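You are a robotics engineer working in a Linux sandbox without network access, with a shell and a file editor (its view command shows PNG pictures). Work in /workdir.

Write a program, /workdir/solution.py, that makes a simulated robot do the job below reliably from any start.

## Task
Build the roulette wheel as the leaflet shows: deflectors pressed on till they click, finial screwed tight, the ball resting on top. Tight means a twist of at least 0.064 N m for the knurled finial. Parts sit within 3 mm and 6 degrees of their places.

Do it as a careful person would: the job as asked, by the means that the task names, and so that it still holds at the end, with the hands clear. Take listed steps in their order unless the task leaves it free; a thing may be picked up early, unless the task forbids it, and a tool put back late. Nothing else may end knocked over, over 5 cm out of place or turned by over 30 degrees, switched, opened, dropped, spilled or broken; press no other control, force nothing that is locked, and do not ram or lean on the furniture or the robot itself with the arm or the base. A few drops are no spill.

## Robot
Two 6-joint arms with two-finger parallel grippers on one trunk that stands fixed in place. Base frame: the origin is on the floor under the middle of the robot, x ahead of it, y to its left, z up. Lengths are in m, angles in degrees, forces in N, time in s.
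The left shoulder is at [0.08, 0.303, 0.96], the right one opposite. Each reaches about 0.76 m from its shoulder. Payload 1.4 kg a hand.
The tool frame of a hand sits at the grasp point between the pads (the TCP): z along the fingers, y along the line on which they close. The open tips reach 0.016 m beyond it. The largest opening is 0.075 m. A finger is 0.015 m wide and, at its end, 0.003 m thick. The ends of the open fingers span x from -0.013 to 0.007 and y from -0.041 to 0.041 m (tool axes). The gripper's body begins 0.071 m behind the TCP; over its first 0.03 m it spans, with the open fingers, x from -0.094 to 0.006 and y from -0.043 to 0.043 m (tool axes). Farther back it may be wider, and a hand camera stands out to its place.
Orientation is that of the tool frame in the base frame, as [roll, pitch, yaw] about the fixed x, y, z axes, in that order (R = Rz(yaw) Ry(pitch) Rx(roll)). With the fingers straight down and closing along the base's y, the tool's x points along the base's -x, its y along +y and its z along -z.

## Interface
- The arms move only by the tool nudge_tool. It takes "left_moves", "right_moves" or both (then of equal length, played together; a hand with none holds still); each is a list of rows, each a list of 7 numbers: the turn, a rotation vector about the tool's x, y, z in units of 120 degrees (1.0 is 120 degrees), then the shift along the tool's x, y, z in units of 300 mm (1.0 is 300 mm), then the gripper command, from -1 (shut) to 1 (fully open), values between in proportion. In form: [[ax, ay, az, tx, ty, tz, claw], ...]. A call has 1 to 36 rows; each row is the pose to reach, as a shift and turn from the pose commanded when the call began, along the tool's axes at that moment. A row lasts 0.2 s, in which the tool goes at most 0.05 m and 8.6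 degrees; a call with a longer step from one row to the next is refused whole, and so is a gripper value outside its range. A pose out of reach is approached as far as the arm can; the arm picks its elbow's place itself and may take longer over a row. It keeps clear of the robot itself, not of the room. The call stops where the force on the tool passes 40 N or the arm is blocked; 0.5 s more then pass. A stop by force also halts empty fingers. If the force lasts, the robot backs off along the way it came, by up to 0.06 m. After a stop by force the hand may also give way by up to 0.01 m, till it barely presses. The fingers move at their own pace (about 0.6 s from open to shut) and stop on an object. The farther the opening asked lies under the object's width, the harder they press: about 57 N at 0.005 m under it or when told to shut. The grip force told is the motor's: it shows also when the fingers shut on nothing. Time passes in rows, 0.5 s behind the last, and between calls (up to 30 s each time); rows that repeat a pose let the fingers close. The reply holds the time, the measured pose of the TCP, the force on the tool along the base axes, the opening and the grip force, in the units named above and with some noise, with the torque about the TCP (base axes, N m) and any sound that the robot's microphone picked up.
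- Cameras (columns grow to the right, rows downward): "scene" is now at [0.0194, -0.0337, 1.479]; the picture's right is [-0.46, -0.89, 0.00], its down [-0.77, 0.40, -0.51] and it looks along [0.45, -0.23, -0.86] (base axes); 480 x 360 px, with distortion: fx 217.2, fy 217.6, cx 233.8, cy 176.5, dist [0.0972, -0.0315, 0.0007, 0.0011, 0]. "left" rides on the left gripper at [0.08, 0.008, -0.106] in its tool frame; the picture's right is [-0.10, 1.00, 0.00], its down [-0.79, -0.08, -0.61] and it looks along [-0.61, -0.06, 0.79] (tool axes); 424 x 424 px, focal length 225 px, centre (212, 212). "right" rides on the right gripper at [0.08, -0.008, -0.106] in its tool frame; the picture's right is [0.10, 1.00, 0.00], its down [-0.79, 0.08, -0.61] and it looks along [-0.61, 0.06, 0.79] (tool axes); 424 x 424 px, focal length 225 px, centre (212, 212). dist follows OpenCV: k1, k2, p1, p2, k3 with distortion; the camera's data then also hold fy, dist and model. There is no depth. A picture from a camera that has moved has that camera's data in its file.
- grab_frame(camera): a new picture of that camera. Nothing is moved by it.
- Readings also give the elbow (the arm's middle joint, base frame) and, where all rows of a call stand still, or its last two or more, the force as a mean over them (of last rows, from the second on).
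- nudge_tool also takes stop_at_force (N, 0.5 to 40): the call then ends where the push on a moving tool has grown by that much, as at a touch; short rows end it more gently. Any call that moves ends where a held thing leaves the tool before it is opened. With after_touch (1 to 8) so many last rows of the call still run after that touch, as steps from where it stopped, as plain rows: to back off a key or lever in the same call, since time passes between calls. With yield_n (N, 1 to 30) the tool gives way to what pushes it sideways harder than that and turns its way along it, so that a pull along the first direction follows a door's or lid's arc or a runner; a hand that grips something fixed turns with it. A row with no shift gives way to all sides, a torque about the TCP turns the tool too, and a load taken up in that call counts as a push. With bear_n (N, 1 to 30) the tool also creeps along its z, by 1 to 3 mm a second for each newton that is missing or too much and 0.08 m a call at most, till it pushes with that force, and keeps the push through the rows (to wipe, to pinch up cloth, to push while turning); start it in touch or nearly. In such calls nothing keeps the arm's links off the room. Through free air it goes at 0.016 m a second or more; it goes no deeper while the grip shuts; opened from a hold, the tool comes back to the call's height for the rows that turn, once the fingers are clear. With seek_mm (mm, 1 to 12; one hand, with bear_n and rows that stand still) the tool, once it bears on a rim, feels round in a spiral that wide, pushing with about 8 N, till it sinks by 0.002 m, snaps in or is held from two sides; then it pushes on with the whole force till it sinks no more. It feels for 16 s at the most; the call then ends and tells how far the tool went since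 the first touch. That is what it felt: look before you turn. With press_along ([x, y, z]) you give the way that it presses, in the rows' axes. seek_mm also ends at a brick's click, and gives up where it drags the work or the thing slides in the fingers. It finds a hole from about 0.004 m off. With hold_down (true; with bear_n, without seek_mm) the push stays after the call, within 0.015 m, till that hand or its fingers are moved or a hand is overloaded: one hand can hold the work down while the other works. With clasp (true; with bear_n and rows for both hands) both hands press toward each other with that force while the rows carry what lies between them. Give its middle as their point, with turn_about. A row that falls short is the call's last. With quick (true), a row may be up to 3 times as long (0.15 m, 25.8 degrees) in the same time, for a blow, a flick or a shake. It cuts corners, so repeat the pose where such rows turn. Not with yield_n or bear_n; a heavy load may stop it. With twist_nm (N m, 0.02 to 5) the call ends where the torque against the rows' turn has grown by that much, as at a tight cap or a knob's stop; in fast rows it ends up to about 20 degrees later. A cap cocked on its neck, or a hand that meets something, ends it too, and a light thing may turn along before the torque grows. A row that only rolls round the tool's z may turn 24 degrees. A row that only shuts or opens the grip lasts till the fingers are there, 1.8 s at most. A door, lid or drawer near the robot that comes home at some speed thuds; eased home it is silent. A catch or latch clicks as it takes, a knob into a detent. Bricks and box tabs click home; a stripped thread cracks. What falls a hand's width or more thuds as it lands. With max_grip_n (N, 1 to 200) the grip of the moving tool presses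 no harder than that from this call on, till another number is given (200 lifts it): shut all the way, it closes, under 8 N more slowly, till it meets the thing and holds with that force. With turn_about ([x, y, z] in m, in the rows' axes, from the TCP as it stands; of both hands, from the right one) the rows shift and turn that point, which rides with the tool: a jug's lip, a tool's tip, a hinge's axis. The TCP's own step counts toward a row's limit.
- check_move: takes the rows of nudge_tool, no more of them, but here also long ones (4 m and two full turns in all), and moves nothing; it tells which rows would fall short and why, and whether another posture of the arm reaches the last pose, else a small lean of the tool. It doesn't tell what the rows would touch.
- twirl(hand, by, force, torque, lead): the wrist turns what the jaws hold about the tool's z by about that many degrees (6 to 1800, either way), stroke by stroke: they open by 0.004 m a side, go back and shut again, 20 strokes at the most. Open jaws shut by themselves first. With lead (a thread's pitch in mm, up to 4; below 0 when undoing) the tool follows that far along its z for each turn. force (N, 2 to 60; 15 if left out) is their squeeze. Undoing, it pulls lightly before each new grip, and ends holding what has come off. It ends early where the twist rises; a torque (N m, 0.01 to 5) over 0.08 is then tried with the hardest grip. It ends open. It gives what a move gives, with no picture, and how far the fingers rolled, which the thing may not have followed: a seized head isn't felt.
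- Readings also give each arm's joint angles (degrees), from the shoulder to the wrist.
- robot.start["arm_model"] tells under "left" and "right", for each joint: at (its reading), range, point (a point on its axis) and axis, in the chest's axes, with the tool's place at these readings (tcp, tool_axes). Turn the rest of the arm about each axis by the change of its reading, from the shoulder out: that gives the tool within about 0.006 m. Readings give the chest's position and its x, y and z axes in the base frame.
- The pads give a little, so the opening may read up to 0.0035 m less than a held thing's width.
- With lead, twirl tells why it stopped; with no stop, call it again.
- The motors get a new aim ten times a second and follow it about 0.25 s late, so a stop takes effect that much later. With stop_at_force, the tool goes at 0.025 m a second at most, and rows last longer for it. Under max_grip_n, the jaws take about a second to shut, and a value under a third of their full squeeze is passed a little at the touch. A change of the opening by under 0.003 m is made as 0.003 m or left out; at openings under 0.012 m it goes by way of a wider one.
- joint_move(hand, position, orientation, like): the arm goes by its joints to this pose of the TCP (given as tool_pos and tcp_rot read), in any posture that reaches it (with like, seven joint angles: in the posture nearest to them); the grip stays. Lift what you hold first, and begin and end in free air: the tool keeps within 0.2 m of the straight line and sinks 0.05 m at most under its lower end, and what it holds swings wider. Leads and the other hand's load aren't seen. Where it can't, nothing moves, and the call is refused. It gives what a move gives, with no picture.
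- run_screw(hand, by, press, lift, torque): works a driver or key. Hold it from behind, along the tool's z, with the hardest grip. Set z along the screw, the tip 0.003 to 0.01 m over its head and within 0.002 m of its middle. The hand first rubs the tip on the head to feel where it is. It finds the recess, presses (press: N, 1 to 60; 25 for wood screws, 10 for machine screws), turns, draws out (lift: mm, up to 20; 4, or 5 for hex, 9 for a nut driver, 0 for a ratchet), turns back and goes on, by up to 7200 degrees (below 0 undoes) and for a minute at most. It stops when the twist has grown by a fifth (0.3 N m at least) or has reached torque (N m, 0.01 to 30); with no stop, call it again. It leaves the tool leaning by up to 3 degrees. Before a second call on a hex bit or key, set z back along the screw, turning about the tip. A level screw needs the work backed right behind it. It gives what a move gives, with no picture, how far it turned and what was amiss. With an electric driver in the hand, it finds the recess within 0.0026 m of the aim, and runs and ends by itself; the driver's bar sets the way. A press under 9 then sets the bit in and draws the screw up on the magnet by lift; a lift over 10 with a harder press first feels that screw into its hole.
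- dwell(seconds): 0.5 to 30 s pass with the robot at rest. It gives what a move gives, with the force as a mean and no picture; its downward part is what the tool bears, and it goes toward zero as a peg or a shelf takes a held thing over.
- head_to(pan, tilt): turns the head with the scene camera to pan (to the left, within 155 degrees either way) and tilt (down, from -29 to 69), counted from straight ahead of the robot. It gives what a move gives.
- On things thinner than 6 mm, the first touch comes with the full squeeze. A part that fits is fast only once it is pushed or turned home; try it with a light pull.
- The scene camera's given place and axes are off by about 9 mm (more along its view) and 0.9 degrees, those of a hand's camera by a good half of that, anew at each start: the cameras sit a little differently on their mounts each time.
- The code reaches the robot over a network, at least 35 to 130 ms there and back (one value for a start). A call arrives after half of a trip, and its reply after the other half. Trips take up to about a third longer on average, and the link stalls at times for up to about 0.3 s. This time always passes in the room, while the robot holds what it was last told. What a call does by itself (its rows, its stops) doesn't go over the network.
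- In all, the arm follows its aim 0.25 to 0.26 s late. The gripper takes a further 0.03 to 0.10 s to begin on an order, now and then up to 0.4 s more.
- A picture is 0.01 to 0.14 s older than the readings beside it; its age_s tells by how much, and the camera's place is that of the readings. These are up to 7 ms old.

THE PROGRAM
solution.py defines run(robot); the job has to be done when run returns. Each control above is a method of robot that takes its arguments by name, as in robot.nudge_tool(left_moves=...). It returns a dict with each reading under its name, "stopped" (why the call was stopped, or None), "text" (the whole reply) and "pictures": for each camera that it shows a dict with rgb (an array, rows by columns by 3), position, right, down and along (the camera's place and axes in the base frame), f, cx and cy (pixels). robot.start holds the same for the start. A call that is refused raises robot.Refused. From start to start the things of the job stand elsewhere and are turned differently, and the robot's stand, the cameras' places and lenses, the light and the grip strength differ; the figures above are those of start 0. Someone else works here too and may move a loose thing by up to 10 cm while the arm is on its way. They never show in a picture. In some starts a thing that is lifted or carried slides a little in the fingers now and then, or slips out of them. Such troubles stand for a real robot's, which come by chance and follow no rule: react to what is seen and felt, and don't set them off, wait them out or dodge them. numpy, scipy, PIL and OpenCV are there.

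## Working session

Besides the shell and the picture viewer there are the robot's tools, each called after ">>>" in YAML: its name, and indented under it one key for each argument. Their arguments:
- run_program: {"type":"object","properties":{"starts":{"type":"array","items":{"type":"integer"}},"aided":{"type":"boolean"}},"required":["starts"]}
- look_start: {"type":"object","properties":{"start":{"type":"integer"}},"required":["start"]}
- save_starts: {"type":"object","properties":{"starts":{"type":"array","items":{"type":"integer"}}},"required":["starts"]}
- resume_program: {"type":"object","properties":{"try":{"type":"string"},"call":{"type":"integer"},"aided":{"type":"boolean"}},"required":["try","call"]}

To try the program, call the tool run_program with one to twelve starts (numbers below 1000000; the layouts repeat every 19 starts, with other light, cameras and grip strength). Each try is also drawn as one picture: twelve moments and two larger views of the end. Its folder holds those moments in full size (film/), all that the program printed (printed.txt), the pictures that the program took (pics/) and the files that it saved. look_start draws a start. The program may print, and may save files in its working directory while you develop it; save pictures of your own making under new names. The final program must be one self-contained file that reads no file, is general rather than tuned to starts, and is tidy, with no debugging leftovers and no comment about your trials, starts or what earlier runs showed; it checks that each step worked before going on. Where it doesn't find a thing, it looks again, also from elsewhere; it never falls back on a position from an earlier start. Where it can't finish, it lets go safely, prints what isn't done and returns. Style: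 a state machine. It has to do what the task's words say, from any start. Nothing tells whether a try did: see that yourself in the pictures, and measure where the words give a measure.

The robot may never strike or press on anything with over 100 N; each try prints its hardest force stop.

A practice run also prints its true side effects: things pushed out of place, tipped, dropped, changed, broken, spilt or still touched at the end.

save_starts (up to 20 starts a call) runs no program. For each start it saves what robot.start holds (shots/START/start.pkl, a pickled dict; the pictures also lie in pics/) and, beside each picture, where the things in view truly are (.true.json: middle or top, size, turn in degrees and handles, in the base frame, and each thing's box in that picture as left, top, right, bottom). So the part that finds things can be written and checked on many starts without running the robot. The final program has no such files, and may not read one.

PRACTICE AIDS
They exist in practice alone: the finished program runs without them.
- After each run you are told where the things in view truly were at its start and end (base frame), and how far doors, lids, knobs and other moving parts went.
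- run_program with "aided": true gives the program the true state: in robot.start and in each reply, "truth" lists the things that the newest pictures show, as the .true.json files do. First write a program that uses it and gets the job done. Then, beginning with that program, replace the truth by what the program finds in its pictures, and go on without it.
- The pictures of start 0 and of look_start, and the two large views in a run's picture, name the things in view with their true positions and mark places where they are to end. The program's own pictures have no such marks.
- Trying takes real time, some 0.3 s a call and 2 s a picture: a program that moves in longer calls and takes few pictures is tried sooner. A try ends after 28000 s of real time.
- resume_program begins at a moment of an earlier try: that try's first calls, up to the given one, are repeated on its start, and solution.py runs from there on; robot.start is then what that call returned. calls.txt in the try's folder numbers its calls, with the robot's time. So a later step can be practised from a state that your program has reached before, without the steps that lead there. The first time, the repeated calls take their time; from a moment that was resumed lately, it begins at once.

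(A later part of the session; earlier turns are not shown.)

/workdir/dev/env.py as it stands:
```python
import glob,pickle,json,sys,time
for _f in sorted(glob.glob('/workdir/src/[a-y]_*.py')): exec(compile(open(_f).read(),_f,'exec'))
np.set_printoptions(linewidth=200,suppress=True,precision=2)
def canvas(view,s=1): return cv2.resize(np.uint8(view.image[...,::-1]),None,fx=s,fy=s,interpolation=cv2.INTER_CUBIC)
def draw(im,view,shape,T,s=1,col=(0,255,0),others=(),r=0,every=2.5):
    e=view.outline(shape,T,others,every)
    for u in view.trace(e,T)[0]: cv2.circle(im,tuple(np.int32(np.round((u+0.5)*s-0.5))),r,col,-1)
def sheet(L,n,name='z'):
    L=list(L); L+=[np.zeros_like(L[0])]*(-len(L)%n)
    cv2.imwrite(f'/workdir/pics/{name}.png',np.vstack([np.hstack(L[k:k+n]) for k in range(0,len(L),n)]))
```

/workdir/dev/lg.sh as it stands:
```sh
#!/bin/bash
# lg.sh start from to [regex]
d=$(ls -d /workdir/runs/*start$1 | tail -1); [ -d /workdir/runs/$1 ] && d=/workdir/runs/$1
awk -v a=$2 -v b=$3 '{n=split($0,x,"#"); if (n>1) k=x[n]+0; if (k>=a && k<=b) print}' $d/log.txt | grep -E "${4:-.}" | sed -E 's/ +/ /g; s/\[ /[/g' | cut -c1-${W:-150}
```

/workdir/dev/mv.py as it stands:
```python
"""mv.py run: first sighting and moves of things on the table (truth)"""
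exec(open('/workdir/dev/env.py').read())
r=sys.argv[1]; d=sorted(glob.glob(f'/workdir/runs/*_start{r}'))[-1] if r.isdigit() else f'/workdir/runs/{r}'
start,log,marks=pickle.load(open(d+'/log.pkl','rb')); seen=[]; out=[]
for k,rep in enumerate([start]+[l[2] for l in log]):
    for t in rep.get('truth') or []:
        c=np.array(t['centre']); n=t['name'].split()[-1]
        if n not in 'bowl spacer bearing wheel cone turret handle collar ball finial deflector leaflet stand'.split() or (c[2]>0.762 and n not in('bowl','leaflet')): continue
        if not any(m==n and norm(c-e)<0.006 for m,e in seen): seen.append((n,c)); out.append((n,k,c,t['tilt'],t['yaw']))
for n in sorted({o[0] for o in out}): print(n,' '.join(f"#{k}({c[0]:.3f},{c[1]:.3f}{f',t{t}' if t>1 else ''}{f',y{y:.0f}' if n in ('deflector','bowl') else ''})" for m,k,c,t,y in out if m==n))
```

View /workdir/pics/z.png

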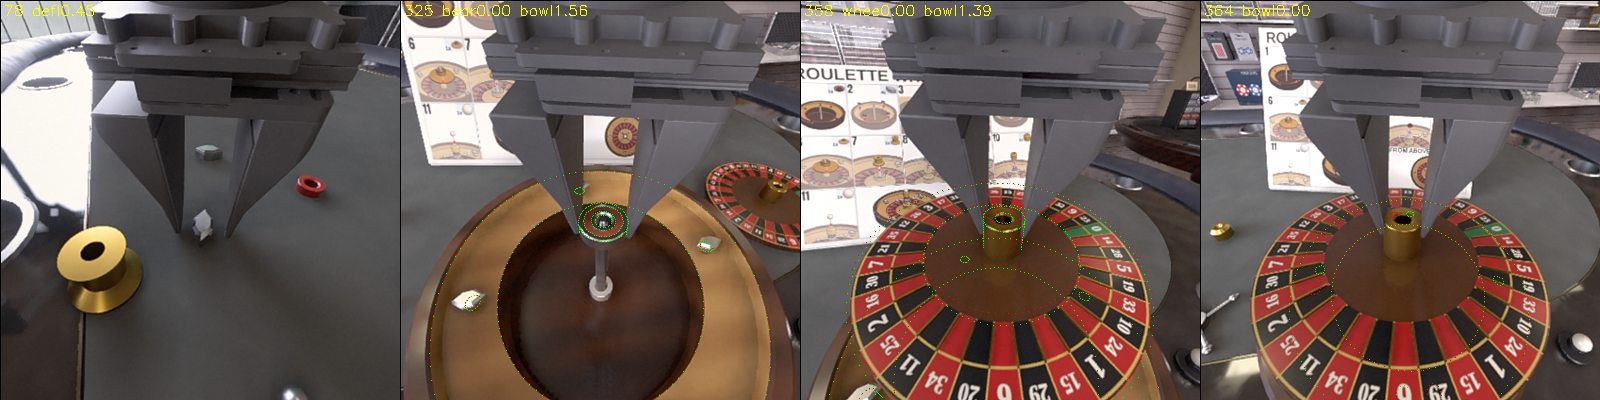

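```bash
cd /workdir; python3 dev/mv.py 5 | grep -E "bowl|cone|fini"; W=175 dev/lg.sh 5 610 712 "dab|stroke|ends|blocked|FIT|STOP|gripped|down|HEARD"; python3 dev/eng.py '036*' finial
```

```text
bowl #0(0.373,-0.337,y-87) #693(0.389,-0.308,y-84)
cone #0(0.412,-0.030) #68(0.371,-0.061)
finial #0(0.560,0.004)
dab 0 [0. 0.27 9.53] [0. 0. 0.] [-1.3 0.6 3. ] #618
dab 1 [1.59 0.3 9.32] [0. 0. 0.] [-0.1 -1.3 1.3] #625
dab 2 [1.68 -0.1 5.89] [0. 0. 0.] [0.4 -1.4 -2.1] #632
ends 95.00 -95.00 #632
stroke 0.00 -94.93 94.93 [-1.15 -2.53 6.45] [-2.8 -0.8 -8.7] [-0.03, -0.33, 0.09] None snap #633
stroke 95.82 -94.75 285.50 [-1.03 -1.3 3.46] [-2.1 2.7 -0.7] [-0.04, -0.16, 0.01] None snap #640
stroke 94.62 -94.81 474.93 [-0.86 -0.82 3.95] [-3. 3.3 -2. ] [-0.03, -0.17, 0.01] None snap #645
stroke 94.68 -94.31 663.91 [-0.61 -1.18 3.58] [-1.8 1.5 -1. ] [0.06, -0.06, 0.03] None snap #650
stroke 94.68 -94.57 853.16 [-1.12 -2.13 3.85] [-1.7 2.1 -0.1] [-0.07, -0.18, 0.04] None snap #654
stroke 94.78 -94.61 1042.55 [-1.09 -2.51 3.56] [-3.7 2.3 -0.2] [-0.06, -0.32, 0.04] None snap #658
stroke 94.88 -95.11 1232.53 [-1.23 -2.16 0.06] [-2.3 1.6 -0.5] [0.01, -0.2, 0.04] None snap #663
stroke 94.53 -94.91 1421.97 [-1.1 -2.85 1.58] [-2.2 2.4 0.4] [0.01, -0.13, 0.01] None snap #667
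stroke 94.92 -94.61 1611.51 [-0.93 -1.91 1.07] [-2.1 2.9 0.8] [-0.03, -0.21, 0.0] None snap #672
stroke 94.87 -94.81 1801.20 [-0.89 -2.2 1.25] [-2.3 2.9 -0.4] [0.03, -0.1, 0.04] None snap #676
stroke 94.53 -94.81 1990.54 [-1.03 -2.36 0.34] [-3.5 1.6 0.3] [-0.06, -0.18, 0.02] None snap #680
stroke 95.38 -94.85 2180.77 [-0.39 -2.18 0.11] [-1.7 3.5 1.6] [-0.09, -0.09, 0.04] None snap #684
 STOPPED stopped in row 9 (right hand): the torque grew by the amount asked; the commande call 689
stroke 94.48 41.56 2233.68 [-1.46 -0.32 0.16] [0.8 1.8 -0.1] [0.1, 0.06, -0.1] stopped in row 9 (right hand): the torque grew by the amount asked; the commanded pose is now th
blocked [36.15 35.14 11.65 10.79] [-3.7 -1.1 -2.6] #694
FIT: something is in the way of the right hand
down [0.71 -0.11 -2.37 -0.19 -0.29 -0.12] [0.4 0.6 1.1] #701
down [0.48 0.07 -4.07 -0.08 -0.13 -0.08] [-2. 2.4 4.4] #702
036_start0
036_start11
036_start14
  * #608 true  3.1, 0.4 h11.0 t1 y31| est -0.1, 0.1 h 9.7 ->  1.6,-0.1 Fz5
    #614 true  0.0, 0.0 h 6.0 t0 y32| est -0.0,-0.0 h 5.9 -> -0.0,-0.0 Fz1
036_start15
036_start5
  * #618 true  4.0,-0.6 h11.0 t1 y-51| est  0.0, 0.3 h 9.5 ->  2.3, 0.1 Fz3
    #625 true  1.0,-0.1 h 9.0 t0 y-50| est -1.5, 0.5 h 9.3 -> -1.5, 0.5 Fz1
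    #632 true  0.0, 0.0 h 6.0 t0 y-50| est -1.7, 0.1 h 5.9 -> -1.7, 0.1 Fz-2
036_start8
```

```bash
cd /workdir; grep -A22 Traceback runs/036_start8/log.txt | grep -E "line|Error" | tail -8; python3 dev/mv.py 8 | grep -E "defl|turr|hand|fini|bear"; W=140 dev/lg.sh 8 0 432 "found|try (tur|cro|def)|blocked|carry (tur|fin)|gripped|down|held|height" | awk '!/^held/ || (n++<0)' | tail -52
```

```text
  File "solution.py", line 1895, in run
  File "solution.py", line 2039, in _v
  File "solution.py", line 1993, in on_verify
  File "solution.py", line 1864, in seen_height
  File "solution.py", line 651, in score_shifts
  File "solution.py", line 642, in agreement
  File "solution.py", line 562, in sample
ValueError: cannot reshape array of size 0 into shape (425,0,newaxis)
bearing #0(0.322,-0.503)
deflector #0(0.548,-0.084,y-164) #0(0.507,0.007,y-85) #8(0.590,-0.201,y108) #17(0.595,-0.291,y126) #159(0.306,-0.150,y177) #160(0.306,-0.150,y178) #356(0.396,-0.567,t3,y132) #358(0.397,-0.570,t3,y131)
finial #0(0.464,-0.119) #332(0.270,-0.546,t28)
handle #0(0.482,0.142)
turret #0(0.505,0.145,t28)
found spacer 1.40 [0.32 -0.62 0.74] 0.00 #56
try cross 0.57 [0.49 0.15 0.74] 0.05 [True] #56
found cross 0.57 [0.49 0.15 0.74] 0.04 #59
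try deflector 0.79 [0.51 0.01 0.74] 0.00 [True] #59
found deflector 0.79 [0.51 0.01 0.74] 0.01 #61
try deflector 0.74 [0.55 -0.08 0.74] 0.01 [True, True] #61
found deflector 0.74 [0.55 -0.08 0.74] 0.01 #61
try deflector 0.69 [0.6 -0.2 0.74] 0.01 [True, True, True] #61
found deflector 0.69 [0.6 -0.2 0.74] 0.01 #61
try deflector 0.56 [0.34 -0.66 0.74] 0.00 [] #61
try deflector 0.61 [0.36 0.07 0.74] 0.00 [False] #65
try deflector 0.41 [0.48 -0.12 0.74] 0.00 [False] #69
try deflector 0.51 [0.28 0.05 0.74] 0.00 [False] #71
gripped 11.40 56.00 [-0.41 0.28 -0.82 -0.05 -0.1 0.11] #85
height deflector 0.70 0.00 #108
gripped 11.40 56.60 [-0.88 1.2 -0.29 -0.27 0.15 -0.09] #124
height deflector 0.77 0.00 #140
gripped 13.70 55.70 [-0.74 -0.16 -1.66 -0.01 0.04 0.08] #153
down [0.76 0.36 -0.02 -0.21 -0.05 0.09] [-2.3 -0.6 8.1] #160
down [0.98 0.19 -0.21 0.15 0.08 0.07] [-4.5 -1.9 14.9] #161
gripped 11.40 56.10 [0.08 -0.82 -0.58 -0.08 -0.25 -0.1 ] #178
height deflector 0.67 3.00 #194
try turret 0.56 [0.47 -0.12 0.75] 0.07 [True, False, False] #225
try deflector 0.44 [0.48 -0.11 0.74] 0.01 [True, False, False] #229
try turret 0.58 [0.47 -0.12 0.74] 8.85 [False, True, False] #261
found turret 0.58 [0.47 -0.12 0.74] 9.41 #264
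try deflector 0.91 [0.6 -0.29 0.74] 0.00 [] #264
found deflector 0.91 [0.6 -0.29 0.74] 0.00 #267
carry turret 1.25 right 1.00 table [0.25 -0.42 0.73] #267
carry turret 1.25 right 1.00 table [0.27 -0.58 0.73] #269
carry turret inf None None table None #273
carry turret 1.36 right -3.00 table [0.25 -0.52 0.73] #275
carry turret inf None None table None #279
carry turret 1.57 right -3.00 table [0.21 -0.54 0.73] #281
gripped 25.10 55.60 [-0.2 0.82 -0.59 0.21 -0.17 -0.1 ] #292
blocked [20.27 3.44 3.17] [0.6 0.3 4.4] #299
carry turret 0.95 right -3.00 table [0.22 -0.55 0.73] #300
blocked [20.01 4.46 4.24] [-2.8 0.5 8.1] #305
carry turret 0.95 right -3.00 table [0.21 -0.55 0.73] #306
blocked [20.22 3.4 3.27] [0.9 -0.2 7.8] #311
carry turret 0.96 right -3.00 table [0.24 -0.52 0.73] #312
blocked [20.82 3.72 3.67] [1. -0.8 8.9] #317
carry turret 0.96 right -3.00 table [0.27 -0.55 0.73] #318
down [1.17 -1.22 14. -0.19 -0.21 -0.11] [0. 1.4 21. ] #329
gripped 13.70 55.90 [-0.04 -0.3 0.58 -0.04 -0.17 0.08] #351
down [-0.13 -0.2 0.41 -0.07 -0.47 -0.18] [-1.5 0.5 2.4] #358
gripped 11.40 56.20 [-1. -2.38 -0.76 0.38 0.02 0.1 ] #373
height deflector 0.72 1.50 #395
gripped 20.10 56.50 [-0.05 0.19 0.05 0.07 -0.07 0.05] #408
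 height = self.seen_height(self.carry.arm, part, seat)
 File "solution.py", line 1864, in seen_height
 scores = view.score_shifts(edges, raised(T, height), shifts, 0.7)
```

```bash
cd /workdir; ls; wc -l src/*.py; cat src/a_math.py src/a_trace.py src/b_shapes.py
```

```text
__pycache__
dev
layouts.txt
mk.sh
pics
runs
shots
solution.py
src
start0
  200 src/a_math.py
    4 src/a_trace.py
  154 src/b_shapes.py
  194 src/c_models.py
  321 src/d_vision.py
  276 src/e_arm.py
  318 src/f_bench.py
  236 src/h_handling.py
  165 src/k_fitting.py
  144 src/z_machine.py
 2012 total
"""Builds the roulette wheel of the leaflet.

Lengths are in metres and angles in radians.  A pose is a 4 x 4 matrix; "true" poses are those in
the table's frame, as the cameras measure them, "read" poses those that the motors report.
"""
import math
from dataclasses import dataclass
from enum import Enum

import cv2
import numpy as np
from scipy.spatial import ConvexHull
from scipy.spatial.transform import Rotation

MM = 1e-3
DEG = math.pi / 180
TABLE = 0.735
UP = np.array([0.0, 0.0, 1.0])


# ------------------------------------------------------------------------------------ geometry

def norm(v):
    return np.linalg.norm(v, axis=-1)


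def unit(v):
    return v / (norm(v)[..., None] + 1e-12)


def dot(a, b):
    return (a * b).sum(-1)


def wrap(angle, period=2 * math.pi):
    return (angle + period / 2) % period - period / 2


def heading(v):
    return np.arctan2(v[..., 1], v[..., 0])


def level(angle):
    """The horizontal unit vector with this heading."""
    return np.stack([np.cos(angle), np.sin(angle), np.zeros_like(angle, float)], -1)


def rot(vector):
    vector = np.array(vector, float)
    return Rotation.from_rotvec(vector.reshape(-1, 3)).as_matrix().reshape(*vector.shape, 3)


def rotvec(R):
    return Rotation.from_matrix(R.reshape(-1, 3, 3).copy()).as_rotvec().reshape(R.shape[:-1])


def pose(p=(0, 0, 0), R=np.eye(3)):
    p = np.asarray(p, float)
    T = np.zeros(np.broadcast_shapes(p.shape[:-1], R.shape[:-2]) + (4, 4))
    T[..., :3, :3], T[..., :3, 3], T[..., 3, 3] = R, p, 1
    return T


def pos(T):
    return T[..., :3, 3]


def axes(T):
    return T[..., :3, :3]


def inv(T):
    R = np.swapaxes(axes(T), -1, -2)
    return pose(-(R @ T[..., :3, 3:])[..., 0], R)


def apply(T, points):
    return points @ np.swapaxes(axes(T), -1, -2) + T[..., None, :3, 3]


def moved(T, step):
    """T shifted by step[:3] and turned about its own origin by step[3:], in the outer axes."""
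    step = np.asarray(step, float)
    return pose(pos(T) + step[..., :3], rot(step[..., 3:]) @ axes(T))


def gap(A, B):
    """The step that takes pose B to pose A."""
    return np.concatenate([pos(A) - pos(B), rotvec(axes(A) @ np.swapaxes(axes(B), -1, -2))], -1)


def raised(T, height):
    return pose(pos(T) + np.multiply.outer(height, UP), axes(T))


def upright(p, yaw=0.0):
    return pose(p, rot(np.multiply.outer(yaw, UP)))


def tilt_of(T):
    return math.acos(np.clip(T[2, 2], -1, 1))


def hand_axes(yaw, pitch):
    """Fingers down, then tipped by pitch towards the heading yaw; the camera is on the other side."""
    yaw, pitch = np.broadcast_arrays(np.asarray(yaw, float), np.asarray(pitch, float))
    y = level(yaw + math.pi / 2)
    z = np.sin(pitch)[..., None] * level(yaw) - np.cos(pitch)[..., None] * UP
    return np.stack([np.cross(y, z), y, z], -1)


def grid(*ranges):
    return np.stack(np.meshgrid(*ranges, indexing='ij'), -1).reshape(-1, len(ranges))


def steps(reach, step):
    count = round(reach / step)
    return np.arange(-count, count + 1) * step


def spread(shift, turn):
    return np.repeat([shift, turn], 3).astype(float)


# ---------------------------------------------------------------------------------- kinematics

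class Chain:
    """One arm's six joints: swing, shoulder, elbow, wrist pitch, wrist yaw and roll."""
    SHOULDER, UPPER, FORE, ELBOW_BEND, WRIST = 0.02, 0.264, 0.2523, 13.77 * DEG, 0.0741
    TOOL = np.array([0.044, 0.0, 0.1663])
    LOW = np.array([-140, -88, 17, -88, -88, -118]) * DEG
    HIGH = np.array([140, 118, 175, 88, 88, 118]) * DEG
    MASSES = np.array([1.4, 1.0, 0.8, 0.9])

    def __init__(self, base):
        self.base = np.asarray(base, float)

    def frames(self, q):
        """The tool's pose, a point on each joint's axis, and the axes."""
        out, side = level(q[..., 0]), level(q[..., 0] + math.pi / 2)

        def along(angle):
            return np.sin(angle)[..., None] * out + np.cos(angle)[..., None] * UP

        shoulder = self.base + self.SHOULDER * out
        elbow = shoulder + self.UPPER * along(q[..., 1])
        wrist = elbow + self.FORE * along(q[..., 1] + q[..., 2] - self.ELBOW_BEND)
        link = along(q[..., 1:4].sum(-1))
        centre = wrist + self.WRIST * link
        hinge = np.cross(link, side)
        z = np.cos(q[..., 4:5]) * link + np.sin(q[..., 4:5]) * side
        x = -np.cos(q[..., 5:]) * hinge - np.sin(q[..., 5:]) * np.cross(z, hinge)
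        R = np.stack([x, np.cross(z, x), z], -1)
        points = np.stack([self.base + 0 * out, shoulder, elbow, wrist, centre, centre], -2)
        joints = np.stack([UP + 0 * out, side, side, side, hinge, z], -2)
        return pose(centre + R @ self.TOOL, R), points, joints

    def forward(self, q):
        return self.frames(q)[0]

    def jacobian(self, q):
        T, points, joints = self.frames(q)
        return np.hstack([np.cross(joints, pos(T) - points), joints]).T

    def weight_torques(self, q):
        T, points, joints = self.frames(q)
        p = np.moveaxis(points, -2, 0)
        centres = [(p[1] + p[2]) / 2, (p[2] + p[3]) / 2, p[4], (2 * p[4] + pos(T)) / 3]
        torques = np.zeros(q.shape)
        for centre, mass, last in zip(centres, self.MASSES, (2, 3, 4, 6)):
            torques[..., :last] -= 9.81 * mass * dot(np.cross(centre[..., None, :] - points, UP), joints)[..., :last]
        return torques

    def inverse(self, T):
        """Joint angles with the elbow up; out of reach, the elbow's angle leaves its range."""
        x, z = T[..., :3, 0], T[..., :3, 2]
        centre = pos(T) - axes(T) @ self.TOOL - self.base
        swing = heading(centre)
        out, side = level(swing), level(swing + math.pi / 2)
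        lean = np.arctan2(dot(z, out), z[..., 2]) % (2 * math.pi)
        r = dot(centre, out) - self.SHOULDER - self.WRIST * np.sin(lean)
        h = centre[..., 2] - self.WRIST * np.cos(lean)
        cosine = (r * r + h * h - self.UPPER ** 2 - self.FORE ** 2) / (2 * self.UPPER * self.FORE)
        bend = np.arccos(np.clip(cosine, -1, 1))
        shoulder = np.arctan2(r, h) - np.arctan2(self.FORE * np.sin(bend),
                                                 self.UPPER + self.FORE * np.cos(bend))
        elbow = bend + self.ELBOW_BEND - np.maximum(cosine - 1, 0)
        hinge = unit(np.cross(z, side))
        roll = np.arctan2(-dot(x, np.cross(z, hinge)), -dot(x, hinge))
        yaw = np.arcsin(np.clip(dot(z, side), -1, 1))
        return np.stack([swing, shoulder, elbow, lean - shoulder - elbow, yaw, roll], -1)

    def slack(self, q):
        """How far the joints are from the ends of their ranges."""
        return np.minimum(q - self.LOW, self.HIGH - q).min(-1)

    @staticmethod
    def strain(q):
        """A cost for a nearly straight elbow, at which the joints' friction reads as a great force."""
        return (np.maximum(52 * DEG - q[..., 2], 0) / (16 * DEG)) ** 2


def trace(*items):
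    print(*[f'{x:.2f}' if isinstance(x, float) else x for x in items])


# -------------------------------------------------------------------------------------- shapes
# A solid tells its signed distance from points, and the edges that it shows to an eye, as rows of
# point, tangent and side: 1 or -1 where it is known which side of the edge is brighter, else 0.

NO_EDGES = np.zeros((0, 7))


def line_edge(a, b, spacing, side=0):
    count = max(1, round(norm(b - a) / spacing))
    points = a + np.outer((np.arange(count) + 0.5) / count, b - a)
    return np.column_stack([points, np.tile(unit(b - a), (count, 1)), np.full(count, side)])


def ring_edge(radius, height, spacing, side=0):
    count = int(np.clip(2 * math.pi * radius / spacing, 10, 100))
    angle = np.arange(count) * 2 * math.pi / count
    return np.column_stack([radius * level(angle) + height * UP, level(angle + math.pi / 2),
                            np.full(count, side)])


def carry_edges(T, edges):
    return np.column_stack([apply(T, edges[:, :3]), edges[:, 3:6] @ axes(T).T, edges[:, 6]])


class Lathe:
    """A solid of revolution, from its outline: radius and height in mm, anticlockwise.

    A third number marks a corner that shows as an edge, and gives its side (1: brighter inside).
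    """
    CELL, MARGIN = 0.1 * MM, 30

    def __init__(self, *outline, sides=True):
        self.sides = sides
        self.corners = np.array([c[:2] for c in outline], float) * MM
        self.creases = [(c[0] * MM, c[1] * MM, c[2]) for c in outline if len(c) > 2]
        cells = np.round(self.corners / self.CELL).astype(np.int32) + self.MARGIN
        cells[self.corners[:, 0] == 0, 0] = 0
        solid = np.zeros(cells.max(0)[::-1] + self.MARGIN, np.uint8)
        cv2.fillPoly(solid, [cells], 1)
        self.map = self.CELL * (cv2.distanceTransform(1 - solid, cv2.DIST_L2, 5)
                                - cv2.distanceTransform(solid, cv2.DIST_L2, 5))
        self.points = np.vstack([ring_edge(r, z, 4 * MM)[:, :3] for r, z in self.corners])

    def distance(self, p):
        column = np.hypot(p[..., 0], p[..., 1]) / self.CELL + self.MARGIN
        row = p[..., 2] / self.CELL + self.MARGIN
        i, j = np.clip(row, 0, len(self.map) - 1), np.minimum(column, self.map.shape[1] - 1)
        near = self.map[(i + 0.5).astype(int), (j + 0.5).astype(int)]
        beyond = np.hypot(row - i, column - j) * self.CELL
        return np.where(beyond > 0, np.hypot(near, beyond), near)

    def edges(self, eye, spacing):
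        found = [NO_EDGES] + [ring_edge(r, z, spacing, side) for r, z, side in self.creases]
        for (r0, z0), (r1, z1) in zip(self.corners, np.roll(self.corners, -1, 0)):
            if self.sides and z1 - z0 > 2 * MM:
                cosine = (r0 + (r1 - r0) / (z1 - z0) * (eye[2] - z0)) / max(norm(eye[:2]), 1e-6)
                for sign in (1, -1) if abs(cosine) < 1 else ():
                    out = level(heading(eye) + sign * math.acos(cosine))
                    found.append(line_edge(r0 * out + z0 * UP, r1 * out + z1 * UP, spacing))
        return np.vstack(found)


class Block:
    """The convex hull of some corners, given in mm."""

    def __init__(self, corners, spacing=4 * MM):
        hull = ConvexHull(np.array(corners, float) * MM)
        self.corners = hull.points
        self.planes = np.unique(hull.equations.round(6), axis=0)
        self.creases = [hull.points[np.delete(hull.simplices[face], k)]
                        for face, others in enumerate(hull.neighbors) for k, other in enumerate(others)
                        if other > face and hull.equations[face, :3] @ hull.equations[other, :3] < 0.97]
        self.points = np.vstack([self.corners, self.edges(None, spacing)[:, :3]])

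    def distance(self, p):
        return (p @ self.planes[:, :3].T + self.planes[:, 3]).max(-1)

    def edges(self, eye, spacing):
        return np.vstack([line_edge(a, b, spacing) for a, b in self.creases])


class Ball:
    def __init__(self, radius, side=0):
        self.radius, self.side = radius * MM, side
        self.points = self.radius * unit(np.array([p for p in np.ndindex(3, 3, 3) if p != (1, 1, 1)]) - 1.0)

    def distance(self, p):
        return norm(p) - self.radius

    def edges(self, eye, spacing):
        height = self.radius ** 2 / max(norm(eye), 1.1 * self.radius)
        ring = ring_edge(math.sqrt(self.radius ** 2 - height ** 2), height, spacing, self.side)
        return carry_edges(pose(R=swing_onto(UP, eye)), ring)


class Wire:
    """Straight edges alone, for things whose volume does not matter."""

    def __init__(self, lines):
        self.lines = np.array(lines, float)
        self.points = self.lines.reshape(-1, 3)

    def distance(self, p):
        return np.ones(p.shape[:-1])

    def edges(self, eye, spacing):
        return np.vstack([line_edge(a, b, spacing) for a, b in self.lines])


def swing_onto(a, b):
    """The least rotation that turns direction a into direction b."""
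    axis = np.cross(a, b)
    return rot(unit(axis) * np.arctan2(norm(axis), dot(a, b))[..., None])


class Shape:
    """A union of solids, each given alone or with its pose."""

    def __init__(self, *solids):
        self.solids = [s if isinstance(s, tuple) else (s, np.eye(4)) for s in solids]
        self.points = np.vstack([apply(T, solid.points) for solid, T in self.solids])
        self.centre = (self.points.min(0) + self.points.max(0)) / 2
        self.reach = norm(self.points - self.centre).max()

    def distance(self, p):
        return np.min([solid.distance((p - pos(T)) @ axes(T)) for solid, T in self.solids], 0)

    def hides(self, points, eye):
        """Which of the points this shape hides from the eye."""
        ray = unit(eye - points)
        nearest = dot(self.centre - points, ray)
        half = np.sqrt(np.maximum(self.reach ** 2 - dot(self.centre - points, self.centre - points)
                                  + nearest ** 2, 0))
        enter, leave = np.maximum(nearest - half, 0), np.minimum(nearest + half, norm(eye - points))
        hidden = leave > enter
        along = enter[hidden, None] + np.outer((leave - enter)[hidden], np.linspace(0.08, 1, 40) ** 1.7)
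        inside = self.distance(points[hidden, None] + along[..., None] * ray[hidden, None]) < -0.3 * MM
        hidden[hidden] = inside.any(1)
        return hidden

    def edges(self, eye, spacing):
        edges = np.vstack([carry_edges(T, solid.edges((eye - pos(T)) @ axes(T), spacing))
                           for solid, T in self.solids])
        return edges[~self.hides(edges[:, :3], eye)]


def box(xs, ys, zs):
    return [(x, y, z) for x in xs for y in ys for z in zs]


def at_mm(x, y, z, turn=(0, 0, 0)):
    return pose(np.array([x, y, z]) * MM, rot(turn))
```

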